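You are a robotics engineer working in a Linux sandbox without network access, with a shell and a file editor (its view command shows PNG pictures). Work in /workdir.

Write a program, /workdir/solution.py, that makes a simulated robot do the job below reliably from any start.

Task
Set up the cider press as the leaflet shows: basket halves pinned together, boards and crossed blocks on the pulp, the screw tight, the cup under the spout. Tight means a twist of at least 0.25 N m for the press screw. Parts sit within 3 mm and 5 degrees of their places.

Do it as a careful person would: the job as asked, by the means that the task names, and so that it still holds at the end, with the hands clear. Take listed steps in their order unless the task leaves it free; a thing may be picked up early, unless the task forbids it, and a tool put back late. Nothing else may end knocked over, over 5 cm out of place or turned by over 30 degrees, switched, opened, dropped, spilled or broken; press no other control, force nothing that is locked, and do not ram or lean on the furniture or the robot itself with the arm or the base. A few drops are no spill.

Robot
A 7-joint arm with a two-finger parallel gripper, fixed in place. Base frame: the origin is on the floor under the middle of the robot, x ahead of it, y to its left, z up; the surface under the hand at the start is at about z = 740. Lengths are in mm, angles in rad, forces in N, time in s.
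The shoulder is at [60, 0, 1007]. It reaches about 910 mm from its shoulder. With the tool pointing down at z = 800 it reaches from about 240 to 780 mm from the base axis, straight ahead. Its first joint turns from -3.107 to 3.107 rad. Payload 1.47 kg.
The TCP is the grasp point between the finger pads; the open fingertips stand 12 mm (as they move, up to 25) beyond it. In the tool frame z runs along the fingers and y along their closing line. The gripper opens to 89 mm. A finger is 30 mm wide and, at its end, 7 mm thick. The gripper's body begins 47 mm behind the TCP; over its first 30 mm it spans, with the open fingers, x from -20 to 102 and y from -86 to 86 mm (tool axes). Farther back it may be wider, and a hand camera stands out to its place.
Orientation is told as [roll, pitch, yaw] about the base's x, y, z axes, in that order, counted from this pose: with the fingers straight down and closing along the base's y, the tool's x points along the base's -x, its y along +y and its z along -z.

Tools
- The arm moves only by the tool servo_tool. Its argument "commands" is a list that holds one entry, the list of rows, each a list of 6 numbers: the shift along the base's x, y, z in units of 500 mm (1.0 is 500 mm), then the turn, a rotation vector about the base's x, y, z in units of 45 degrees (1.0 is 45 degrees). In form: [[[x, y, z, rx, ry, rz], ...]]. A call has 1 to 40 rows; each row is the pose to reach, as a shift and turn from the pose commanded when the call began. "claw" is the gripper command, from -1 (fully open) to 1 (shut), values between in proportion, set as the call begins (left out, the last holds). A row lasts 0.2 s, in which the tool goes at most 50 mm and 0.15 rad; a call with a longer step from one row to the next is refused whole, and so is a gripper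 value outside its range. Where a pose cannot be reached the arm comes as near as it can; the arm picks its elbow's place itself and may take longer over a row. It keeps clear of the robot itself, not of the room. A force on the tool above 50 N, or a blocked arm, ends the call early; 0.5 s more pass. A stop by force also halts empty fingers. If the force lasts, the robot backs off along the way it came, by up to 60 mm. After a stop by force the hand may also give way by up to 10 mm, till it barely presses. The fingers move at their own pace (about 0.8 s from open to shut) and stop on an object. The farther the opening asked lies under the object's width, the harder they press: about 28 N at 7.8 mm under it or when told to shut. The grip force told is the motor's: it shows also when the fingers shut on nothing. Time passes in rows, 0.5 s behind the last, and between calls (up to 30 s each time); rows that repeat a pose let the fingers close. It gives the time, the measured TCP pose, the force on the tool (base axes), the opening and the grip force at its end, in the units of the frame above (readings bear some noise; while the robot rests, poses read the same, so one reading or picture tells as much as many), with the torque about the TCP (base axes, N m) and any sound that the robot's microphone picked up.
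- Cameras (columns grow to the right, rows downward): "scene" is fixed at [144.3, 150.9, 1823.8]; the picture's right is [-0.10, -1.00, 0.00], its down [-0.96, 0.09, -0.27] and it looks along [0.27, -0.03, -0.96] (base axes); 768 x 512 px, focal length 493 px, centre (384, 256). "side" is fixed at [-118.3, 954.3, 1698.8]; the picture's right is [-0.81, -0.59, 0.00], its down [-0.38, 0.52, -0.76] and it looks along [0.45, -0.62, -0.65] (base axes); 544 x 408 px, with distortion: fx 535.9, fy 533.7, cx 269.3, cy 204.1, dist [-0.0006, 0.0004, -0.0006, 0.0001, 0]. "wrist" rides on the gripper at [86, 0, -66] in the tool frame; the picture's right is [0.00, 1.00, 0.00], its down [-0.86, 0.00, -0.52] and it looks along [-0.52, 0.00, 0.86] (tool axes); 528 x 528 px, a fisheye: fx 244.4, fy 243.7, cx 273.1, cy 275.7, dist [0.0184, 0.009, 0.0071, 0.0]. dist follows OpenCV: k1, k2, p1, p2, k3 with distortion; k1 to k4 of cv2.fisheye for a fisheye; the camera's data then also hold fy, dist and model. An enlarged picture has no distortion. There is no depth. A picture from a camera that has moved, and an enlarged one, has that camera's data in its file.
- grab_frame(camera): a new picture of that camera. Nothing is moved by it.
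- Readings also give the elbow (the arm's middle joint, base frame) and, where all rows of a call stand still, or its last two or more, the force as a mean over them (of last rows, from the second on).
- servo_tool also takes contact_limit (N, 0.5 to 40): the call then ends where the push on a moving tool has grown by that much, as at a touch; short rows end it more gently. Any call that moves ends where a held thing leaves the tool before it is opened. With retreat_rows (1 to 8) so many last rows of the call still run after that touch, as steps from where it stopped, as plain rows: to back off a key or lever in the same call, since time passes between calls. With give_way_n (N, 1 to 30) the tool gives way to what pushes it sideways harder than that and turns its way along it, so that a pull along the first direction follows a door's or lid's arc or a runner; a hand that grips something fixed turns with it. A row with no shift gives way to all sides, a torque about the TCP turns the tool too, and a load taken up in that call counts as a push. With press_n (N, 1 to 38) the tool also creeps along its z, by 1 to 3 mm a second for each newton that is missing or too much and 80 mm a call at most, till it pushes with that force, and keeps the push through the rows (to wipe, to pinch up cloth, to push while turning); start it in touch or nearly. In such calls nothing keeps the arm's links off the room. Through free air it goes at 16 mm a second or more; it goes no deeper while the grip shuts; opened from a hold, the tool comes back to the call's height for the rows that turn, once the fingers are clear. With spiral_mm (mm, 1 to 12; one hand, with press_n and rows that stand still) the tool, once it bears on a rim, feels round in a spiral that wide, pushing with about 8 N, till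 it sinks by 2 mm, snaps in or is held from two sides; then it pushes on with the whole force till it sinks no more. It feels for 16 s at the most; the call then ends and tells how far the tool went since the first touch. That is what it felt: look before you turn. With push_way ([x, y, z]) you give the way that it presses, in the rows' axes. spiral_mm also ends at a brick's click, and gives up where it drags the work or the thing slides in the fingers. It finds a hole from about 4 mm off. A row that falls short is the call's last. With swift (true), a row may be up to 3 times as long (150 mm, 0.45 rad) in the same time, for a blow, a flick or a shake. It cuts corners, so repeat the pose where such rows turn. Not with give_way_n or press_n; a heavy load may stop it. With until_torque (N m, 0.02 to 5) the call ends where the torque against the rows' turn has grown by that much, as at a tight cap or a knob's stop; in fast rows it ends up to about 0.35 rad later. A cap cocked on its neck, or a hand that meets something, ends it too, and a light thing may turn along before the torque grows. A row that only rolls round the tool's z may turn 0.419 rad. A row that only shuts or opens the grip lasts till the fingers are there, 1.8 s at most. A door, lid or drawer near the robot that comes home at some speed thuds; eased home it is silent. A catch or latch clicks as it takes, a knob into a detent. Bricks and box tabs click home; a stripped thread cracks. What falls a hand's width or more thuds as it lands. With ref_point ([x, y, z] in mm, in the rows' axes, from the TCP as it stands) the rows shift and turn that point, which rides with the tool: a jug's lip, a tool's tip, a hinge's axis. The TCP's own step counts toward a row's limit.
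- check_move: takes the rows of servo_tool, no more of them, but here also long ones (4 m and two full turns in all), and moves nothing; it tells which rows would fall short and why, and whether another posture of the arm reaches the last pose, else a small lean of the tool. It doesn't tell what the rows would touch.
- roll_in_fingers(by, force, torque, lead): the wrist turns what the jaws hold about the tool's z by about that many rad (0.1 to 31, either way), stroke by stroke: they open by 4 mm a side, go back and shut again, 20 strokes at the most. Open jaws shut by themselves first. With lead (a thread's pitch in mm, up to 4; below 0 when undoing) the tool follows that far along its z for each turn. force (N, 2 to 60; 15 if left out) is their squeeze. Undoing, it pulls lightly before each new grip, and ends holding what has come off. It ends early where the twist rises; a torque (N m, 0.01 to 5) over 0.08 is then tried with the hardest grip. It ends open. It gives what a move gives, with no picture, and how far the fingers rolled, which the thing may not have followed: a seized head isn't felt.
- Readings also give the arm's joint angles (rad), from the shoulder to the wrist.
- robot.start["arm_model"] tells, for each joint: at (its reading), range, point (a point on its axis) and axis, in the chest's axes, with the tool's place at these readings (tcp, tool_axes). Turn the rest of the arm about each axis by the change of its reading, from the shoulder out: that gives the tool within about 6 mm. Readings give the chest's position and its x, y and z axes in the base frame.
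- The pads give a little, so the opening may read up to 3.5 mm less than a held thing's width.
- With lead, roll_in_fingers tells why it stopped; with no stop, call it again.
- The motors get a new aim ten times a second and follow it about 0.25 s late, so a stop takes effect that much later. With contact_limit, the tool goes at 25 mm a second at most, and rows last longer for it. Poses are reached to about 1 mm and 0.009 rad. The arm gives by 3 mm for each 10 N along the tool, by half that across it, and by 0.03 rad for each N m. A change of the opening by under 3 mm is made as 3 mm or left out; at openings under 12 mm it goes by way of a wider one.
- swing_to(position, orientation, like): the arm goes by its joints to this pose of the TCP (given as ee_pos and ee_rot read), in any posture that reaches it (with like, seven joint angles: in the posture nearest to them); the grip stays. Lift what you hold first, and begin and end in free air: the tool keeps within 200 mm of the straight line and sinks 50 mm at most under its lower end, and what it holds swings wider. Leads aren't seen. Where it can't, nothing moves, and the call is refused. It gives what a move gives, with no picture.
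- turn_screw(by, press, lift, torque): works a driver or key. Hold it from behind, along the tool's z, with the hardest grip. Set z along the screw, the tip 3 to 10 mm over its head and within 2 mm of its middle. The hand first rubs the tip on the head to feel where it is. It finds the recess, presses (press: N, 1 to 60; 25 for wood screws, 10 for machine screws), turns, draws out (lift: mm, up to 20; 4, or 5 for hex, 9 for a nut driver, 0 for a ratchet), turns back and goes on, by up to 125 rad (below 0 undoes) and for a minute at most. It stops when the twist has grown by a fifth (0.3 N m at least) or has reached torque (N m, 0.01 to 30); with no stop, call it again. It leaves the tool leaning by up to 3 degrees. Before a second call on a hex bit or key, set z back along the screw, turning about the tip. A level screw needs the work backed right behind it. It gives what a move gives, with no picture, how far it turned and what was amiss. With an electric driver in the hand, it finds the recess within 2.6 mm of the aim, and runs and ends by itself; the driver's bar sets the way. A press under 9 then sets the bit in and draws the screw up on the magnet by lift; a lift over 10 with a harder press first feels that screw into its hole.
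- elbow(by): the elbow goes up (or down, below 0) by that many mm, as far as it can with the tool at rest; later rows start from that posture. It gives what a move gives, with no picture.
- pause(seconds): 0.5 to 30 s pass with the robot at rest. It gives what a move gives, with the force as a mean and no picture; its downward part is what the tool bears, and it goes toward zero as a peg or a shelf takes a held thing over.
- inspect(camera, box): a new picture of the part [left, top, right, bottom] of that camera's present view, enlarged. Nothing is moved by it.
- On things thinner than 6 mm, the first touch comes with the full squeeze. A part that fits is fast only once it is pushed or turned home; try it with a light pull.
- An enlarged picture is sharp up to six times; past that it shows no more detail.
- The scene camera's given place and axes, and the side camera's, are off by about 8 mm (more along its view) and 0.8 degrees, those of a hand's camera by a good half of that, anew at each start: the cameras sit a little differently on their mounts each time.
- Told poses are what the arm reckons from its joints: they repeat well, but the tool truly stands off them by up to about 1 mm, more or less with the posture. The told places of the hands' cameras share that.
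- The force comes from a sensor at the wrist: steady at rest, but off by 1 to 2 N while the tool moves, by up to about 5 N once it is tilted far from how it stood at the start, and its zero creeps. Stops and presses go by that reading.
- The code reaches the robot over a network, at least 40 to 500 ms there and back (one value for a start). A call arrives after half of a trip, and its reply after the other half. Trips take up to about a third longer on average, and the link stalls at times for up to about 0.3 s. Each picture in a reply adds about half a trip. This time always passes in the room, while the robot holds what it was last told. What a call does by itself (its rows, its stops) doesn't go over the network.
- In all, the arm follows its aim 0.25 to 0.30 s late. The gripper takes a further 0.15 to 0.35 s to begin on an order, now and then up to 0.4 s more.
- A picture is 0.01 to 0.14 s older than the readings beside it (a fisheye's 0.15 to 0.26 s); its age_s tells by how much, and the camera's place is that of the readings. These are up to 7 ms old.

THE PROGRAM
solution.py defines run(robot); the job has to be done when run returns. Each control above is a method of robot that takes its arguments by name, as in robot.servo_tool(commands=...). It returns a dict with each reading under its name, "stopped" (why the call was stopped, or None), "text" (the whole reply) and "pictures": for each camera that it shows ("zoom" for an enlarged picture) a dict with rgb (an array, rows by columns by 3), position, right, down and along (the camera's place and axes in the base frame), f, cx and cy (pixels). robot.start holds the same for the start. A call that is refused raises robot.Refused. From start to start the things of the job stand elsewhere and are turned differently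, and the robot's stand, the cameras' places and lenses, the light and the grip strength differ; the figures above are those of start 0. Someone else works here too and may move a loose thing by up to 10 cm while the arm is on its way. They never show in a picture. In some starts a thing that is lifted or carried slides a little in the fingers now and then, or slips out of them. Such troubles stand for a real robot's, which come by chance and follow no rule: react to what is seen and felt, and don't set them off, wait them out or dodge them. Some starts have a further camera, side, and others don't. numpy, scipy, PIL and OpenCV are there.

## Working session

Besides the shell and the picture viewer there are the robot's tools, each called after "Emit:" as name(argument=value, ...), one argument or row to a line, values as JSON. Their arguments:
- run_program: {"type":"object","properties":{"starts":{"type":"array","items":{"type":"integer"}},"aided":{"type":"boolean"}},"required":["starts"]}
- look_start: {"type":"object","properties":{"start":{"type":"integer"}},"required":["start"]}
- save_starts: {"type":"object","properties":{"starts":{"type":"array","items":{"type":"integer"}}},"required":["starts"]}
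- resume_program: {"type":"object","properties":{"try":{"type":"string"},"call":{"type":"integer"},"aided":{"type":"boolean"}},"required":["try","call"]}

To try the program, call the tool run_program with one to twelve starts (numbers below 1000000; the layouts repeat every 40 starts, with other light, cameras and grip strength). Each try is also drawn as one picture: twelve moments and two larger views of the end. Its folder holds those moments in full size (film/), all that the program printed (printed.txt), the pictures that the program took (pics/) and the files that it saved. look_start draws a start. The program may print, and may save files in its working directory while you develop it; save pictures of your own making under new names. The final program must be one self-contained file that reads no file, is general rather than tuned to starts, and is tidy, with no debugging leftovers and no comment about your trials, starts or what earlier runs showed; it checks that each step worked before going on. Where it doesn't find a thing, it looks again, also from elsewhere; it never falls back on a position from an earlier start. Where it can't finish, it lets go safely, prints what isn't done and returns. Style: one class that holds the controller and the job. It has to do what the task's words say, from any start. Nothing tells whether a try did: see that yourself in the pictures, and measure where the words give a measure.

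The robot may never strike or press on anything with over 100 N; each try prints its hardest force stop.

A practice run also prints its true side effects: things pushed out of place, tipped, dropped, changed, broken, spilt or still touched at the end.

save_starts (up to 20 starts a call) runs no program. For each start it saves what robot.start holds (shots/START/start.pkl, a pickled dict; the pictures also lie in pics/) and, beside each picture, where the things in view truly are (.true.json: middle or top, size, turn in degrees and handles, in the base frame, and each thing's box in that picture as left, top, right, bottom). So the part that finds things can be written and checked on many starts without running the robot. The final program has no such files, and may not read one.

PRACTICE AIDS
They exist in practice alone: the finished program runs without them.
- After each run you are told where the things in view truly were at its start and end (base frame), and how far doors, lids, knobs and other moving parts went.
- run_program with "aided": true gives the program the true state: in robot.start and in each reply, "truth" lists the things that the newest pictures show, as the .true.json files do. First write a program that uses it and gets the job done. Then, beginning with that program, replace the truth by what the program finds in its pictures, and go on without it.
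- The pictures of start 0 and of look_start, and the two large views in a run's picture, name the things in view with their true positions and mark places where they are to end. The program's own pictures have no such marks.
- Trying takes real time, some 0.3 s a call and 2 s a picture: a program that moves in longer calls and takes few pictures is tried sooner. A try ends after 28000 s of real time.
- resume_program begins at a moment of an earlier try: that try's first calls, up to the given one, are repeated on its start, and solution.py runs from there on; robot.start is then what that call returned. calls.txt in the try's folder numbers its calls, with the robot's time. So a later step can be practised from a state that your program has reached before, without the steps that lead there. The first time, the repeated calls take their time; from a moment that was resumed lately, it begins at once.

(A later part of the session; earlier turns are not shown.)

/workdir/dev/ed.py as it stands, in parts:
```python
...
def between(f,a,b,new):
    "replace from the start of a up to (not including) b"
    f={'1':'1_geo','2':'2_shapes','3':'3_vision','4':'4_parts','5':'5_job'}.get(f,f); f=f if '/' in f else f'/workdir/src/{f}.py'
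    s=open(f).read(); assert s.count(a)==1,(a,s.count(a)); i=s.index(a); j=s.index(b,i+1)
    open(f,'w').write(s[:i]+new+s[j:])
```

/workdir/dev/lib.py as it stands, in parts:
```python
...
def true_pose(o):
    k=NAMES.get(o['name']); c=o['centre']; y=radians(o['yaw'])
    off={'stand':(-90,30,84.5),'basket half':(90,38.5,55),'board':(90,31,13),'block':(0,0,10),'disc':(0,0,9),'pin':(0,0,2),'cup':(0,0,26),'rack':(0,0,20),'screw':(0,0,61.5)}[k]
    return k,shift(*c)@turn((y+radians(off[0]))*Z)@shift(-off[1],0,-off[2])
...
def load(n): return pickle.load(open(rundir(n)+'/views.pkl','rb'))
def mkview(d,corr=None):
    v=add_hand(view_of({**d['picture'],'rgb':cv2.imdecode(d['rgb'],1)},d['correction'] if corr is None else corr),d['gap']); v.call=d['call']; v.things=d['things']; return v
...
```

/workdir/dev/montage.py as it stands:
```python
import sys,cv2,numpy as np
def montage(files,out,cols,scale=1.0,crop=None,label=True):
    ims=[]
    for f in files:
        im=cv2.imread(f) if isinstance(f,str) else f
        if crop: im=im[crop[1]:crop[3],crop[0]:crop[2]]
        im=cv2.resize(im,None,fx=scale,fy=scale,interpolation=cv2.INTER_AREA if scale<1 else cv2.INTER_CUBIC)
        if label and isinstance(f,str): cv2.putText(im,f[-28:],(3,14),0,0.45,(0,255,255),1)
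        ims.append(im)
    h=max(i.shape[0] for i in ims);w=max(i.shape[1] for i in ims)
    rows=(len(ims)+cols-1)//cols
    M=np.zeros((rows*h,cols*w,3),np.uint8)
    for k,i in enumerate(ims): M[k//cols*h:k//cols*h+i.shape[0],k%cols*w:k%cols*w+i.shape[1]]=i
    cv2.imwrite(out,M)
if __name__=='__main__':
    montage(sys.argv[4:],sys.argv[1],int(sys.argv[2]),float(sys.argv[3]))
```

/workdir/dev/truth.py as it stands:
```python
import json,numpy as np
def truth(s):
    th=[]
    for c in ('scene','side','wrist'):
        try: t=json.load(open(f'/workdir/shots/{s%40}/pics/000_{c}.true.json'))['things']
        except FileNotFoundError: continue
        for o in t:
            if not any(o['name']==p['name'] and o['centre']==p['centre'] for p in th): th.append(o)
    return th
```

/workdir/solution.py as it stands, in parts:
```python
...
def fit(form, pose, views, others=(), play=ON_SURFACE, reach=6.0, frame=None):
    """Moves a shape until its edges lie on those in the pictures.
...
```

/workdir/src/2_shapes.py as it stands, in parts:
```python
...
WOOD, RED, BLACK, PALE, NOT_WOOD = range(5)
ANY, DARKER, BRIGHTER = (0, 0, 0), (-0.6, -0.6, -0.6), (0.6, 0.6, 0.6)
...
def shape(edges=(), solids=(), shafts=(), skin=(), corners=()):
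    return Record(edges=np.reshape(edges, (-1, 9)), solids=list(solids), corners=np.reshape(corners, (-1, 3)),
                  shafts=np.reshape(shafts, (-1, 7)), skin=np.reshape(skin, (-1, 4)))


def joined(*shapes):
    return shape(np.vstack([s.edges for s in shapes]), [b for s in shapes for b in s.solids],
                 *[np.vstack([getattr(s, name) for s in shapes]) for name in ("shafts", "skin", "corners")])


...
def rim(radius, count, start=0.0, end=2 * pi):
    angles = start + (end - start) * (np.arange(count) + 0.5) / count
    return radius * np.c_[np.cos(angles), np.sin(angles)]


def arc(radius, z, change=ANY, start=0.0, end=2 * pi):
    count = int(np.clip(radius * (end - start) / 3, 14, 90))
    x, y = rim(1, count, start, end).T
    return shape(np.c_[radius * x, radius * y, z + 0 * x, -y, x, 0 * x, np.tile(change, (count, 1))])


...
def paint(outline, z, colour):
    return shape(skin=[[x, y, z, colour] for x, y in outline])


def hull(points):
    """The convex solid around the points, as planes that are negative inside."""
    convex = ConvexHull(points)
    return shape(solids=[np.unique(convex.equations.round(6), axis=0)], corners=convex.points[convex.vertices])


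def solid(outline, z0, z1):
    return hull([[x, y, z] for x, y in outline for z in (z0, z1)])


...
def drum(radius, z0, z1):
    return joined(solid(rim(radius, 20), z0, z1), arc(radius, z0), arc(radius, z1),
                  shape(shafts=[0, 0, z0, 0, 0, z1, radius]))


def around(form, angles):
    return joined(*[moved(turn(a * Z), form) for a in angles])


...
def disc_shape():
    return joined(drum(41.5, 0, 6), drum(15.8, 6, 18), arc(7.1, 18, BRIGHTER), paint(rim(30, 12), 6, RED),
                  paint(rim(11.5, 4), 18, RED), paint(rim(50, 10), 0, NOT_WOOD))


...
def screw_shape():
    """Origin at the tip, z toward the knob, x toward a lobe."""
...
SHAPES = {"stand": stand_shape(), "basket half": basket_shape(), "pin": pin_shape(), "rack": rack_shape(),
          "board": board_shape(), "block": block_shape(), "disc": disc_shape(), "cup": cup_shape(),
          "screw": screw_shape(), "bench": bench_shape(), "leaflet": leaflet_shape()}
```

```bash
cd /workdir; cat dev/build.sh dev/hook.py dev/lib.py dev/dropset.py dev/drop.py; cat /tmp/f.py; cat dev/log.sh; ls runs 2>/dev/null | tail -5; ls
```

```text
#!/bin/bash
# build.sh            -> clean final;  build.sh dbg [RUN CALL [code]] -> with hook (resuming from that checkpoint)
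cd /workdir
if [ "$1" = dbg ]; then cat src/[1-5]_*.py dev/hook.py > solution.py; else cat src/[1-5]_*.py | grep -v '#D$' > solution.py; fi
if [ -n "$2" ]; then python3 dev/embed.py "$2" "$3" "${4:-job.assemble()}"; fi
python3 -c "import ast;ast.parse(open('solution.py').read())" && wc -l solution.py


import pickle, traceback, time as _time
np.set_printoptions(precision=2, suppress=True, linewidth=220)
_D = Record(lookouts=[], views=[], truth=[], calls=0, time=0, file=None, t0=_time.time())
_NAMES = {'press stand':'stand','basket half':'basket half','pressing board':'board','pressing block':'block','thrust disc':'disc','locking pin':'pin','juice cup':'cup','press screw':'screw','pin rack':'rack'}
_MID = {'stand':(30,0,84.5),'basket half':(38.5,0,55),'board':(31,0,13),'block':(0,0,10),'disc':(0,0,9),'pin':(0,0,2),'cup':(0,0,26),'rack':(0,0,20),'screw':(0,0,61.5)}
def dbg(*a):
    if _D.file is None: _D.file = open('dbg.txt', 'w')
    a = [round(float(x), 2) if isinstance(x, (float, np.floating)) else x for x in a]
    print(f'{_D.calls:3d}', *a, file=_D.file, flush=True)
def six(p):
    s = untwist(p); return '[%.1f %.1f %.1f | %.1f %.1f %.1f]' % (*s[:3], *np.degrees(s[3:]))
def err(t):
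    c = apply(t.pose, _MID[t.kind]); ds = [c - o['centre'] for o in _D.truth if _NAMES.get(o['name']) == t.kind]
    return 'E(%.1f %.1f %.1f) z%.1f' % (*min(ds, key=norm), t.pose[2,3]-740) if ds else '@(%.0f %.0f %.0f)' % tuple(c)
def hand_err(job, pose, first=False):
    t = job.held; c = apply(pose, _MID[t.kind]); os_ = [o for o in _D.truth if _NAMES.get(o['name']) == t.kind]
    if not os_: return ''
    o = min(os_, key=lambda o: norm(o['centre'] - c)); h = apply(inv(job.tool), o['centre']); mine = apply(inv(job.tool), c)
    if first: _D.h0 = h; _D.m0 = mine; return ''
    return 'T(%.1f %.1f %.1f) M(%.1f %.1f %.1f) tilt %s/%.0f' % (*(h - _D.h0), *(mine - _D.m0), o['tilt'], np.degrees(np.arccos(min(1, pose[2, 2]))))
def keep(job, view):
    _D.views.append(dict(call=_D.calls, rgb=cv2.imencode('.png', _D.picture['rgb'])[1], picture={k: v for k, v in _D.picture.items() if k != 'rgb'}, gap=job.gap, correction=job.correction,
        things=[(t.kind, (job.tool @ t.in_hand if t is job.held else t.pose).copy(), t is job.held) for t in ([job.stand] if job.stand else []) + job.things], truth=_D.truth))
def cand(t, guess, found):
    os_ = [o for o in _D.truth if _NAMES.get(o['name']) == t.kind]; c = apply(t.pose, _MID[t.kind]); d = min([norm(c - o['centre']) for o in os_] or [99])
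    if (found.quality > 0.62) != (d < 6) or found.quality > .62 and (found.quality < .7 or d > 3): dbg('   cand', t.kind, np.array([guess.quality, guess.alone, found.edges, found.colour, found.alone]), found.count, err(t))
def all_tiles(job, view, point):
    _D.lookouts.append(dict(call=_D.calls, point=point, stand=job.stand.pose.copy()))
    if len(_D.lookouts) <= 0:
        for cell in product(range(3), range(3)): view.tiles[cell] = job.picture([TILE_EDGES[list(cell)] - 2, TILE_EDGES[np.add(cell, 1)] + 2])
class _Spy:
    def __init__(s, r): s.r = r; s.start = r.start; s.Refused = r.Refused; _D.truth = r.start.get('truth', [])
    def __getattr__(s, n):
        def f(**k):
            _D.calls += 1
            o = getattr(s.r, n)(**k); _D.time = o.get('time', _D.time)
            if o.get('truth'): _D.truth = o['truth']
            if 'left the tool' in str(o.get('stopped')): dbg('   SLIP at', np.round(o['ee_pos']), 'gap', o['finger_gap'])
            if o.get('pictures'): _D.picture = list(o['pictures'].values())[-1]
            for line in o['text'].split('\n'):
                if any(w in line.lower() for w in ('sound', 'heard', 'thud', 'click', 'crack')): dbg('   TEXT', line[:200])
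            for line in o['text'].split('\n'):
                if line.startswith('hardest') and line != getattr(_D, 'hard', ''): _D.hard = line; dbg('   HARD', line, o['stopped'])
            return o
        return f
_STATES = {}
def checkpoint(job):
    d = {k: v for k, v in job.__dict__.items() if k not in ('robot', 'lens')}
    d['lens'] = Record(**{k: v for k, v in job.lens.__dict__.items() if k not in ('image', 'tones', 'blurred')})
    _STATES[_D.calls] = pickle.dumps((d, _D.truth)); dbg('CHECKPOINT')
_RESUME = None
def debug_run(robot):
    try:
        if _RESUME:
            import base64, zlib
            job = CiderPress.__new__(CiderPress); job.robot = _Spy(robot); d, _D.truth = pickle.loads(zlib.decompress(base64.b64decode(_RESUME[1])))
            job.__dict__.update(d); _D.calls = _RESUME[0]
            for (k, old), (_, new) in zip(job.steps, leaflet_steps()):
                for a, b in zip(old, new):
                    if a.thing is None: a.pose = b.pose
            exec(_RESUME[2])
        else:
            job = CiderPress(_Spy(robot)); job.run()
    except Exception as e:
        dbg(traceback.format_exc()); print('EXC', repr(e))
    dbg('END time', _D.time, 'real', round(_time.time() - _D.t0), 'cpu', round(_time.process_time()))
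    pickle.dump(_D.views, open('views.pkl', 'wb')); pickle.dump(_STATES, open('states.pkl', 'wb')); pickle.dump(_D.lookouts, open('lookouts.pkl', 'wb'))
import sys,pickle,time,glob; sys.path.insert(0,'/workdir/dev')
for _f in sorted(glob.glob('/workdir/src/[1-5]_*.py'))+['/workdir/dev/hook.py']: exec(compile(open(_f).read(),_f,'exec'))
from truth import truth
from montage import montage
def dbg(*a):
    if VERBOSE: print(*[round(float(x), 2) if isinstance(x, (float, np.floating)) else x for x in a])
VERBOSE=True
def checkpoint(job): pass
NAMES=_NAMES
def true_pose(o):
    k=NAMES.get(o['name']); c=o['centre']; y=radians(o['yaw'])
    off={'stand':(-90,30,84.5),'basket half':(90,38.5,55),'board':(90,31,13),'block':(0,0,10),'disc':(0,0,9),'pin':(0,0,2),'cup':(0,0,26),'rack':(0,0,20),'screw':(0,0,61.5)}[k]
    return k,shift(*c)@turn((y+radians(off[0]))*Z)@shift(-off[1],0,-off[2])
def add_hand(v,gap):
    tool=v.told@inv(CAMERA_MOUNT); h=hand_shape(round(gap)); v.hand=moved(tool,h).solids; v.hand_corners=[apply(tool,c) for c in h.boxes]
    return v
def rundir(n):
    a,_,b=str(n).partition('_'); return glob.glob(f'/workdir/runs/{int(a):03d}_'+(f'start{b}' if b else '*'))[0]
def load(n): return pickle.load(open(rundir(n)+'/views.pkl','rb'))
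def mkview(d,corr=None):
    v=add_hand(view_of({**d['picture'],'rgb':cv2.imdecode(d['rgb'],1)},d['correction'] if corr is None else corr),d['gap']); v.call=d['call']; v.things=d['things']; return v
def draw(v,items,scale=1,rgb=None):
    im=np.clip(v.image**2-10,0,255).astype(np.uint8)[:,:,::-1]; im=cv2.resize(im,None,fx=scale,fy=scale,interpolation=cv2.INTER_CUBIC).copy()
    for form,pose,col,*oth in items:
        e=visible_edges(v,form,pose,oth[0] if oth else [])
        for p in (project(v,apply(pose,e[:,:3]))+.5)*scale-.5: cv2.circle(im,(int(p[0]*16),int(p[1]*16)),8,col,-1,cv2.LINE_AA,4)
    if hasattr(v,'call'): cv2.putText(im,str(v.call),(3,16),0,0.6,(0,255,255),1)
    return im
def state(n,c=None):
    S=pickle.load(open(rundir(n)+'/states.pkl','rb')); job=CiderPress.__new__(CiderPress); job.__dict__.update(pickle.loads(S[c or max(S)])[0]); return job
MID=_MID
import sys; sys.path.insert(0,'/workdir/dev'); from lib import *
def cases(runs=('22_2','22_5','22_9','22_16','22_22','22_31')):
    for r in runs:
        D=load(r); job=state(r) if pickle.load(open(rundir(r)+'/states.pkl','rb')) else None
        for k,d in enumerate(pickle.load(open(rundir(r)+'/drops.pkl','rb'))):
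            if d['centre'][2]<700: continue
            vs=D[d['views']:d['views']+3]; wide=mkview(D[d['views']-1]); V=[mkview(v) for v in vs]
            for v in V: v.grey=wide.grey
            th=vs[0]['things']; job.stand=Record(kind='stand',pose=th[0][1]); job.things=[Record(kind=a,pose=b) for a,b,_ in th[1:]]
            o=min([o for o in vs[0]['truth']+[d['truth']] if NAMES.get(o['name'])==d['kind']],key=lambda o:norm(o['centre']-d['centre']))
            yield Record(name=f'{r}:{k}',kind=d['kind'],centre=np.array(o['centre'],float),tilt=o['tilt'],views=V,wide=wide,job=job,mid=d['mid'])
def crop(v,c,items=(),r=75,size=130):
    p=project(v,c[None])[0]; s=r*v.focal[0]/norm(c-v.pose[:3,3]); im=draw(v,items,2)
    M=np.array([[size/4/s,0,0],[0,size/4/s,0]]); M[:,2]=size/2-(2*p+.5)*M[0,0]
    return cv2.warpAffine(cv2.GaussianBlur(im,(0,0),max(.3,1.2*s/size)),M,(size,size))
if __name__=='__main__':
    ims=[]
    for c in cases():
        row=np.hstack([crop(v,c.centre,r=100 if c.kind=='basket half' else 70) for v in c.views]); cv2.putText(row,f'{c.name} {c.kind[:5]} {c.tilt}',(2,12),0,.42,(0,255,255),1); ims.append(row)
    while len(ims)%4: ims.append(ims[0]*0)
    cv2.imwrite('/tmp/m1.png',np.vstack([np.hstack(ims[i:i+4]) for i in range(0,len(ims),4)])); print(len(ims))

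def drop_one(job, plan, rng, share=None):
    thing = plan.thing
    job.take(plan)
    tools, _ = job.route(shift(*plan.ways[0]) @ plan.target @ inv(thing.in_hand))
    rows = paced(tools, 35); k = int(len(rows) * rng.uniform(0.3, 0.85))
    job.follow(rows[:k])
    at = (job.tool @ thing.in_hand)[:3, 3]; job.held = None; job.forget([thing]); job.opening = min(88, job.gap + 24)
    job.follow(rows[k:k + 5] + rows[k:k + 5][-1:] * 2, claw=float(np.clip(1 - (job.opening + 0.4) / 44.6, -1, 1)))
    return at
def drop_run(job):
    job.survey()
    rng = np.random.default_rng(int(abs(job.stand.pose[0, 3])) // 5); built = int(rng.choice([0, 2, 2, 4, 4, 6])); DROPS = []
    for _ in range(built):
        try: job.next_step()
        except Setback as t: dbg('SETBACK', t); job.back_off(); job.find_missing(t.near)
    order = list(rng.permutation(['pin', 'pin', 'board', 'board', 'block', 'block', 'disc', 'screw', 'cup'])) + ['basket half'] * 2
    for kind in order:
        try:
            if not job.loose(kind): continue
            plan = job.choose(kind, [s for s in job.spots(kind) if not s.thing][-1:] or job.spots(kind)[:1])
            before = [np.array(o['centre']) for o in _D.truth if _NAMES.get(o['name']) == kind]; was = apply(plan.thing.pose, _MID[kind])
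            known = [apply(t.pose, _MID[kind]) for t in job.things if t.kind == kind and t is not plan.thing] + [d['centre'] for d in DROPS if d['kind'] == kind]
            at = drop_one(job, plan, rng); job.line(shift(z=30) @ job.tool); job.set_opening(88)
            job.travel(job.vantage(np.r_[at[:2], BENCH_Z], pi / 2, 0, 450)); job.look()
            os_ = [o for o in _D.truth if _NAMES.get(o['name']) == kind and all(norm(np.subtract(o['centre'], c)) > 12 for c in known)]
            if not os_: dbg('DROP', kind, 'from', at - [0, 0, 740], 'UNSEEN'); continue
            o = os_[0]; c = np.array(o['centre'], float)
            dbg('DROP', kind, 'h', round(at[2] - 740), 'over', np.round(apply(inv(job.stand.pose), at)[:2]), 'moved', round(norm((c - at)[:2])), 'to', np.round(apply(inv(job.stand.pose), c)), 'tilt', o['tilt'])
            job.furniture.append(obstacle(drum(30, -10, 20), shift(*c)))
            mid = np.r_[c[:2] + rng.uniform(-50, 50, 2), BENCH_Z + 30]; first = len(_D.views); region = [Record(kind='pin', pose=shift(*mid + [x, y, 0])) for x, y in rim(150, 8)]
            for yaw, slant, distance in ((pi / 2, 0, 420), (1.2, 0.55, 380), (-1.2, 0.55, 380)):
                job.travel(job.vantage(mid, yaw, slant, distance)); job.look(*region)
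            DROPS.append(dict(kind=kind, centre=c, truth=o, views=first, mid=mid, at=at))
        except Setback as t:
            dbg('SETBACK', t)
            try: job.back_off()
            except Setback: job.release(88)
    pickle.dump(DROPS, open('drops.pkl', 'wb'))
CiderPress.run = drop_run
import sys; sys.path.insert(0,'/workdir/dev'); from dropset import *
def identify(job,kind,views,point,heights):
    form=SHAPES[kind]; bare=shape(form.edges,form.solids,form.shafts,form.skin[form.skin[:,3]!=NOT_WOOD],form.corners); others=job.solids(shift(*point))
    t0=time.time(); H=[]
    for up,h in product(directions(kind),heights):
        rest=shift(z=h)@resting(kind,up)
        H+=[p@rest for p in sightings(moved(rest,bare),views[0],point,45,cell=3,count=2)]
    t1=time.time(); key=lambda f:-(f.quality-.25)*f.count**.5
    F=[fit(bare,p,views,others,ANYHOW,9) for p in H]; t2=time.time()
    for n,reach in ((12,9),(6,6),(6,3)):
        F.sort(key=key); F+=[fit(bare,f.pose,views,others,ANYHOW,reach) for f in F[:n]]
    F.sort(key=key)
    return F,(len(H),round(t1-t0),round(t2-t1))
rng=np.random.default_rng(0); ims=[]
for i,c in enumerate(cases()):
    pt=np.r_[c.centre[:2]+rng.uniform(-20,20,2),740]
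    if i%2!=int(sys.argv[1]) or c.name in('22_22:3',) or (c.tilt==0 and c.centre[2]<760 and i%3): continue
    G,info=identify(c.job,c.kind,c.views,pt,[6] if c.centre[2]<820 else [90,170])
    e=lambda g:(round(norm(apply(g.pose,MID[c.kind])-c.centre),1),round(np.degrees(np.arccos(g.pose[2,2].clip(-1,1)))))
    print(c.name,c.kind,c.tilt,info,[(round(float(g.quality),2),g.count,*map(float,e(g))) for g in G[:1]],'good',sum(e(g)[0]<3 for g in G),'best bad',[round(float(g.quality),2) for g in G if e(g)[0]>=3][:1],flush=True)
    if e(G[0])[0]>2.5 or G[0].quality<.7:
        row=np.hstack([crop(v,c.centre,[(SHAPES[c.kind],G[0].pose,(0,255,0))],r=60,size=250) for v in c.views]); cv2.putText(row,c.name,(2,12),0,.5,(0,255,255),1); ims.append(row)
pickle.dump(ims,open(f'/tmp/ims{sys.argv[1]}.pkl','wb'))
#!/bin/bash
# log.sh RUN [grep -v pattern]: condensed logs
for d in /workdir/runs/$(printf %03d $1)_start${3:-*}; do echo "== $(basename $d)"; cut -c1-${W:-150} $d/dbg.txt | grep -v '^  *File\|\^\^\|^$\|CHECK' | grep -v "${2:-zzzz}"; done
022_start2
022_start22
022_start31
022_start5
022_start9
dev
pics
runs
shots
solution.py
src
start0
```

```bash
cd /workdir; cat dev/plansim.py dev/world.py dev/final.py dev/ed.py dev/show.py dev/tv.py; cat /tmp/g.sh
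```

```text
import sys; sys.path.insert(0,'/workdir/dev'); import lib; from lib import *
lib.VERBOSE=False
W=pickle.load(open('/workdir/dev/worlds.pkl','rb'))
def world(s):
    st=pickle.load(open(f'/workdir/shots/{s}/start.pkl','rb')); job=CiderPress(Record(start=st)); w=W[s]
    job.stand=Record(kind='stand',pose=w['stand'],seated=True); job.furniture=job.furniture+w['furniture'][2:]; job.bench=w['bench']
    job.things=[Record(kind=k,pose=p,seated=False) for k,p in w['things']]
    return job
def lean(t): return round(np.degrees(np.arccos(min(1,-t[2,2]))))
def why(job,t,spots):
    import collections
    names=['floor','col','wall','leaf','leaf2','stand']+[x.kind for x in job.things]; G=grips_of(t); obs=job.obstacles()
    tools=[t.pose@g.tool for g in G]; j,s=job.inverse([shift(*job.way_out(t)[-1])@a if b==35 else a@shift(z=-b) for a in tools for b in(0,35,70)]); j=j.reshape(-1,3,7); ok=np.isfinite(s.reshape(-1,3).max(axis=1))
    R=[(job.room(j[k],G[k].opening,obs).min(axis=0),k) for k in np.flatnonzero(ok)]; R.sort(key=lambda r:-r[0].min()); good=[k for r,k in R if r.min()>.3]
    msg=f'   {t.kind} r={norm(t.pose[:2,3]-[60,0]):.0f} grips {len(G)} reach {ok.sum()} free {len(good)} '
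    if not good: return msg+str([(lean(G[k].tool),{n:round(v) for n,v in zip(names,r) if v<.3}) for r,k in R[:4]])
    names=['floor','col','wall','leaf','leaf2','stand']+[x.kind for x in job.things if x is not t]; obs=job.obstacles(t); n=SYMMETRY[t.kind]; P=[]
    for sp in spots:
        pr=[(k,turn(2*pi*i/n*Z)) for k in good for i in range(n)]; ways=[(0,0,0),*WAY_IN[t.kind]]
        j,s=job.inverse([job.stand.pose@shift(*w)@sp.pose@a@G[k].tool for k,a in pr for w in ways]); j=j.reshape(len(pr),-1,7); ok=np.isfinite(s.reshape(len(pr),-1).max(axis=1))
        P+=[(job.room(j[i],G[pr[i][0]].width+7,obs).min(axis=0),pr[i][0]) for i in np.flatnonzero(ok)[:400]]
    P.sort(key=lambda r:-r[0].min())
    return msg+f'leans {sorted({lean(G[k].tool) for k in good})} put reach {len(P)} '+str([(lean(G[k].tool),{n:round(v) for n,v in zip(names,r) if v<.3}) for r,k in P[:3]])
def apply_plan(job,p,out):
    out.append((f'{p.thing.kind[:3]}{p.cost:.1f}/' if p.cost>3.2 or p.thing.kind=='screw' else '')+str(lean(p.grip.tool))+('' if p.spot else 'STAGE'))
    p.thing.pose=p.target
    if p.spot: p.spot.thing=p.thing
if __name__=='__main__':
  for s in (map(int,sys.argv[1:]) if len(sys.argv)>1 else range(40)):
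    job=world(s); job.mark_work_area(); out=[]; notes=[]; t0=time.time()
    for kind, spots in dict(job.steps[2:]).items():
        for t in [t for t in job.things if t.kind==kind and job.walled_in(t)]:
            p=job.stopover(t,spots); out.append('early-'+kind)
            if np.isfinite(p.cost): apply_plan(job,p,out)
            else: out.append('FAIL')
    for kind,spots in job.steps:
        for it in range(5):
            loose=job.loose(kind); free=[p for p in spots if p.thing is None]
            if not free or not loose: break
            try: apply_plan(job,job.choose(kind,free),out)
            except Setback:
                out.append(kind[:3].upper()+':XXX'); notes.append(why(job,loose[0],free)); loose[0].pose=job.stand.pose@free[0].pose; loose[0].seated=True; free[0].thing=loose[0]
    print(s,' '.join(out),f't{time.time()-t0:.0f}',*['\n'+n for n in notes],flush=True)
# true worlds of the 40 layouts for offline planning (furniture and lying screws from the scene picture)
import sys; sys.path.insert(0,'/workdir/dev'); import lib; from lib import *
lib.VERBOSE=False
W={}
for s in range(40):
    st=pickle.load(open(f'/workdir/shots/{s}/start.pkl','rb')); job=CiderPress(Record(start=st))
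    T=[(o,*true_pose(o)) for o in truth(s) if o['name'] in NAMES]
    S=[p for o,k,p in T if k=='stand'][0]; S[2,3]=740
    v=view_of(st['pictures']['scene'])
    for it in range(3):
        fs=[(p,fit(SHAPES[k],p,[v],reach=20/(1+2*it))) for o,k,p in T if k in('stand','basket half','rack','disc','board','block')]
        fs=[(p,f) for p,f in fs if f.quality>.45]
        a=np.array([f.pose[:2,3] for p,f in fs]); b=np.array([p[:2,3] for p,f in fs]); ok=norm(a-b-np.median(a-b,axis=0),axis=1)<14; a,b=a[ok],b[ok]
        za,zb=(a-a.mean(0))@[1,1j],(b-b.mean(0))@[1,1j]; m=(zb*za.conj()).sum()/(abs(za)**2).sum()
        c=v.pose[:3,3].copy(); v.pose=shift(*b.mean(0))@turn(np.angle(m)*Z)@shift(*-a.mean(0))@v.pose; v.pose[2,3]+=(abs(m)-1)*1080
    job.stand=Record(kind='stand',pose=S,seated=True); job.find_furniture([v])
    things=[]
    for o,k,p in T:
        if k=='stand': continue
        if k=='screw' and o['tilt']>20:
            c=np.array(o['centre']); st_=[shift(*c)@turn(a*Z)@turn(radians(o['tilt'])*Y)@shift(z=-61.5) for a in np.arange(0,2*pi,.15)]
            w=add_hand(view_of(st['pictures']['wrist']),89)
            p=max(st_,key=lambda q:fit(SHAPES[k],q,[v],reach=4).quality+fit(SHAPES[k],q,[w],reach=8).quality)
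        things.append((k,p))
    W[s]=dict(stand=S,things=things,furniture=job.furniture,bench=getattr(job,'bench',None))
    sc=[p for k,p in things if k=='screw']; B=W[s]['bench']
    print(s,len(things),len(job.furniture),six(B) if B is not None else None,'screw in bench',(apply(inv(B)@sc[0],[[0,0,0],[0,0,115]])[:,:2].round().ravel() if sc and B is not None and not upright(sc[0]) else ''))
pickle.dump(W,open('/workdir/dev/worlds.pkl','wb'))
# final.py RUN [starts]: true offsets of the parts from their places (stand frame), at the last picture (or at calls given with @)
import sys; sys.path.insert(0,'/workdir/dev'); from lib import *
def offsets(T,axis=None):
    P=[(o,*true_pose(o)) for o in T if o['name'] in NAMES]; S=[p for o,k,p in P if k=='stand']
    if not S: return None
    S=S[0]; S[2,3]=740; out=[]
    for kind,spots in leaflet_steps():
        for sp in spots:
            want=apply(sp.pose*np.array([[1,1,1,kind not in('board','basket half')]]*2+[[1]*4]*2),MID[kind]); c=[(norm((apply(inv(S),o['centre'])-want)*[1,1,.3 if kind=='screw' else 1]),o,p) for o,k,p in P if k==kind]
            if not c: out.append((kind,None)); continue
            d,o,p=min(c,key=lambda x:x[0]); e=apply(inv(S),o['centre'])-want; per=360/SYMMETRY[kind]
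            y=0 if SYMMETRY[kind]>2 else (np.degrees(untwist(inv(S@sp.pose)@p)[5])+per/2)%per-per/2
            out.append((kind,e,y,o['tilt']))
    return out
def fmt(out): return ' '.join(o[0][:3]+('?' if o[1] is None else ' far' if norm(o[1][:2])>30 else '(%.0f,%.0f,%.0f%s%s)'%(*(o[1]+.01),' y%.0f'%o[2] if abs(o[2])>2.5 else '',' t%d'%o[3] if o[3]>1 else '')+'!'*int(norm(o[1]*[1,1,o[0]!='screw'])>2.9)) for o in out).replace('-0','0')
def merged(D,upto=1e9):
    T={}
    for d in D:
        if d['call']<=upto:
            for n in {o['name'] for o in d['truth']}:
                new=[o for o in d['truth'] if o['name']==n]
                T[n]=new if len(new)>=PARTS.get(NAMES.get(n),1) else new+[o for o in T.get(n,[]) if all(norm(np.subtract(o['centre'],q['centre']))>12 for q in new)]
    return [o for v in T.values() for o in v]
if __name__=='__main__':
    for d in sorted(glob.glob(f'/workdir/runs/{int(sys.argv[1]):03d}_*')):
        s=d.split('start')[1]; args=[a for a in sys.argv[2:] if a[0]!='@']
        if args and s not in args: continue
        D=load(f'{sys.argv[1]}_{s}')
        for c in [int(a[1:]) for a in sys.argv[2:] if a[0]=='@'] or [1e9]: print(s,fmt(offsets(merged(D,c))))
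def sub(f,a,b,n=1):
    f={'1':'1_geo','2':'2_shapes','3':'3_vision','4':'4_parts','5':'5_job'}.get(f,f); f=f if '/' in f else f'/workdir/src/{f}.py'
    s=open(f).read(); assert s.count(a)>=1,('missing',a[:70])
    if n==1: assert s.count(a)==1,('many',a[:70],s.count(a))
    open(f,'w').write(s.replace(a,b))
def between(f,a,b,new):
    "replace from the start of a up to (not including) b"
    f={'1':'1_geo','2':'2_shapes','3':'3_vision','4':'4_parts','5':'5_job'}.get(f,f); f=f if '/' in f else f'/workdir/src/{f}.py'
    s=open(f).read(); assert s.count(a)==1,(a,s.count(a)); i=s.index(a); j=s.index(b,i+1)
    open(f,'w').write(s[:i]+new+s[j:])
# usage: show.py run scale overlay(0/1) calls...
import sys; sys.path.insert(0,'/workdir/dev'); from lib import *
D=load(sys.argv[1]); sc=float(sys.argv[2]); ims=[]
for c in map(int,sys.argv[4:]):
    v=mkview(min(D,key=lambda d:abs(d['call']-c)))
    its=[(SHAPES[k],p,(0,0,255) if h else (0,255,0),[s@inv(q) for kk,q,_ in v.things if q is not p for s in SHAPES[kk].solids]) for k,p,h in v.things] if sys.argv[3]=='1' else []
    ims.append(draw(v,its,sc))
montage(ims,'/tmp/m1.png',min(len(ims),max(1,int(1600/528/sc))))
import sys; sys.path.insert(0,'/workdir/dev'); from lib import *
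# tv.py scale kind run:call ... -> overlay of the TRUE pose
ims=[]; k=sys.argv[2]
for a in sys.argv[3:]:
    r,c=a.split(':'); d=min(load(r),key=lambda d:abs(d['call']-int(c))); v=mkview(d)
    ims.append(draw(v,[(SHAPES[k],true_pose(o)[1],(0,255,0)) for o in d['truth'] if NAMES.get(o['name'])==k],float(sys.argv[1])))
montage(ims,'/tmp/m1.png',min(3,len(ims)))
cd /workdir; export OMP_NUM_THREADS=1; timeout 570 python3 /tmp/f.py 0 > /tmp/f0.txt 2>&1 & timeout 570 python3 /tmp/f.py 1 > /tmp/f1.txt 2>&1; wait; cat /tmp/f0.txt /tmp/f1.txt
python3 -c "
import pickle,cv2,numpy as np
ims=sum([pickle.load(open(f'/tmp/ims{k}.pkl','rb')) for k in (0,1)],[])[:10]
if len(ims)%2: ims.append(ims[0]*0)
cv2.imwrite('/tmp/m1.png',np.vstack([np.hstack(ims[i:i+2]) for i in range(0,len(ims),2)]))"
```

```bash
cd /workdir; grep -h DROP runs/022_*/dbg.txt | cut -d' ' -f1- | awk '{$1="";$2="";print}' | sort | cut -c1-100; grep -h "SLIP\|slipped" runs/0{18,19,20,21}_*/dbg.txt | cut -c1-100
```

```text
  basket half h 296 over [-1. 11.] moved 220 to [108. 203. 54.] tilt 68
  block h 196 over [ 210. -206.] moved 52 to [ 174. -243. 10.] tilt 180
  block h 203 over [ 180. -250.] moved 303 to [271. 39. 10.] tilt 0
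  block h 223 over [ 49. -93.] moved 140 to [ 91. -226. 11.] tilt 90
  block h 223 over [ 72. -125.] moved 11 to [ 80. -132. 10.] tilt 0
  block h 228 over [ 86. -182.] moved 60 to [ 62. -127. 22.] tilt 16
  block h 230 over [ 37. -91.] moved 40 to [ 57. -126. 22.] tilt 164
  block h 237 over [ 41. -31.] moved 16 to [ 35. -17. 169.] tilt 0
  block h 240 over [ 51. -75.] moved 28 to [ 41. -49. 204.] tilt 0
  block h 262 over [ 32. -63.] moved 352 to [ 240. -347. 10.] tilt 0
  board h 169 over [106. 345.] moved 8 to [100. 339. 13.] tilt 0
  board h 203 over [ 107. -355.] moved 39 to [ 122. -318. 13.] tilt 0
  board h 209 over [ 12. 143.] moved 329 to [ 20. -186. 13.] tilt 0
  board h 230 over [ 40. 342.] moved 40 to [ 25. 305. 13.] tilt 0
  board h 248 over [ 41. -320.] moved 23 to [ 26. -302. 13.] tilt 0
  board h 248 over [ 59. 261.] moved 79 to [ 26. 189. 13.] tilt 0
  board h 251 over [ 18. -134.] moved 102 to [ -77. -173. 13.] tilt 0
  board h 252 over [ 15. 105.] moved 288 to [-215. 279. 13.] tilt 0
  board h 252 over [ 69. -274.] moved 75 to [ 40. -206. 15.] tilt 146
  board h 255 over [ 3. 76.] moved 68 to [-22. 13. 179.] tilt 14
  board h 255 over [ 30. -145.] moved 236 to [ -63. -362. 13.] tilt 0
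  cup h 116 over [151. -18.] moved 89 to [225. 31. 28.] tilt 89
  cup h 118 over [129. -83.] moved 23 to [150. -92. 42.] tilt 0
  cup h 134 over [115. -77.] moved 41 to [130. -39. 42.] tilt 0
  cup h 140 over [ 98. -127.] moved 55 to [ 129. -172. 28.] tilt 89
  cup h 237 over [149. -6.] moved 599 to [ 227. -601. -712.] tilt 89
  cup h 414 over [202. -19.] moved 7280 to [ 3877. -6303. -60727.] tilt 59
  disc h 223 over [ 29. 132.] moved 40 to [-11. 132. 10.] tilt 176
  disc h 246 over [14. 75.] moved 179 to [150. 191. 9.] tilt 0
  disc h 262 over [ 46. 136.] moved 225 to [ 28. 360. 9.] tilt 180
  disc h 263 over [ 31. 101.] moved 222 to [-76. 295. 9.] tilt 180
  pin h 194 over [ 68. 180.] moved 129 to [195. 202. 42.] tilt 0
  pin h 194 over [122. 171.] moved 69 to [ 63. 135. 12.] tilt 67
  pin h 212 over [ 64. 149.] moved 51 to [ 14. 150. 6.] tilt 90
  pin h 214 over [ 25. 139.] moved 84 to [ 83. 199. 7.] tilt 80
  pin h 214 over [ 44. 161.] moved 99 to [ 32. 259. -734.] tilt 90
  pin h 220 over [ 75. 175.] moved 106 to [-17. 122. 15.] tilt 109
  pin h 235 over [111. 124.] moved 101 to [ 66. 214. 14.] tilt 108
  screw h 148 over [124. 227.] moved 26 to [149. 219. 18.] tilt 78
  screw h 225 over [ 75. 173.] moved 309 to [221. 446. 7.] tilt 68
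  screw h 231 over [ 0. 52.] moved 233 to [-139. 239. 18.] tilt 78
  screw h 242 over [-13. 65.] moved 107 to [ 63. 140. 61.] tilt 180
  screw h 242 over [-37. 50.] moved 215 to [-131. -143. 18.] tilt 78
157 SETBACK the basket half has slipped out
 62    SLIP at [ 608.  390. 1035.] gap 0.0
 62 SETBACK the basket half has slipped out
267    SLIP at [ 500.   -1. 1024.] gap 0.0
267 SETBACK the board has slipped out
320    SLIP at [ 395.  466. 1138.] gap 0.0
320 SETBACK the screw has slipped out
```

```bash
cd /workdir/dev; export OMP_NUM_THREADS=1; cat > /tmp/e.py <<'EOF1'
import sys; sys.path.insert(0,'/workdir/dev')
from ed import *
between('2','def disc_shape():','def screw_shape():','''def disc_shape():
    return joined(drum(41.5, 0, 6), drum(15.8, 6, 18), arc(7.1, 18, BRIGHTER), arc(7.1, 0), paint(rim(30, 12), 6, RED),
                  paint(rim(26, 12), 0, RED), paint(rim(11.5, 4), 18, RED), paint(rim(50, 10), 0, NOT_WOOD))


def cup_shape():
    section = ((24, 0), (25.7, 0), (24.8, 52), (27.2, 52))
    wall = around(hull([[r, y, z] for r, z in section for y in (-4.6, 4.6)]), np.arange(18) * pi / 9)
    flanks = [[0, 0, z, 0, 0, z + 12, 27.1 + 0.023 * z] for z in (3, 15, 27, 39)]
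    return joined(wall, solid(rim(25, 12), 0, 4), arc(26.6, 1), arc(28, 52.5), arc(24.7, 52.5), shape(shafts=flanks),
                  paint(rim(26.4, 12), 52.5, PALE), paint(rim(27.6, 8), 26, PALE), paint(rim(15, 4), 0, PALE))


''')
EOF1
python3 /tmp/e.py; cat > /tmp/c.py <<'EOF1'
import sys; sys.path.insert(0,'/workdir/dev'); from lib import *
import lib; lib.VERBOSE=False
for r in ('21_4','21_5','21_6','21_9','21_10'):
    D=load(r); out=[]
    for d in D[-14:]:
        o=[o for o in d['truth'] if o['name']=='juice cup']; held=[h for k,p,h in d['things'] if k=='cup'][0]
        if not o or held or d['picture'].get('model')=='fisheye': continue
        v=mkview(d); v.grey=mkview([x for x in D if x['call']<=d['call'] and x['picture'].get('model')=='fisheye'][-1]).grey; p=true_pose(o[0])[1]
        oth=[s@inv(q) for k,q,_ in d['things'] if k!='cup' for s in SHAPES[k].solids]
        f=fit(SHAPES['cup'],p,[v],oth,np.r_[30,30,.02,5e-5,5e-5,5e-5],5)
        if f.count: out.append('%.2f/%.2f n%d (%.1f %.1f)'%(f.edges,f.colour,f.count,*(f.pose-p)[:2,3]))
    print(r,*out,sep=' | ')
EOF1
python3 /tmp/c.py
```

```text
21_4 | 0.94/1.00 n109 (0.3 -1.1) | 0.91/0.77 n172 (0.0 -0.5) | 0.87/0.93 n165 (0.6 -0.1) | 0.96/1.00 n172 (0.4 -0.7) | 0.96/1.00 n166 (0.5 -0.4) | 0.98/0.77 n161 (0.3 -0.4) | 0.99/0.64 n164 (0.2 -1.3) | 0.86/1.00 n167 (0.4 -0.7)
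21_5 | 0.73/0.50 n47 (0.9 0.4) | 0.95/0.78 n193 (0.1 1.1) | 0.93/0.73 n184 (0.1 1.1) | 0.89/0.53 n176 (0.1 0.3) | 0.84/0.91 n161 (0.7 0.7)
21_6 | 0.97/0.86 n185 (-0.1 0.3) | 0.90/0.75 n166 (-0.3 0.6) | 0.89/1.00 n167 (-1.3 0.1) | 0.96/0.94 n169 (-0.9 0.4) | 0.96/0.83 n165 (-1.0 0.4) | 0.96/0.65 n160 (-0.9 0.5) | 0.93/0.76 n141 (-0.8 1.0) | 0.82/0.94 n165 (-0.9 0.2)
21_9 | 0.81/1.00 n42 (0.5 0.4) | 0.97/0.66 n149 (1.0 -0.2) | 0.97/0.68 n152 (0.5 -0.5) | 0.98/0.99 n190 (0.3 -0.6) | 0.98/0.95 n184 (0.4 -0.6) | 0.97/0.86 n177 (0.6 0.1) | 0.89/0.82 n160 (0.1 -0.0)Traceback (most recent call last):
  File "/tmp/c.py", line 6, in <module>
    o=[o for o in d['truth'] if o['name']=='juice cup']; held=[h for k,p,h in d['things'] if k=='cup'][0]
                                                              ~~~~~~~~~~~~~~~~~~~~~~~~~~~~~~~~~~~~~~~~^^^
IndexError: list index out of range
```

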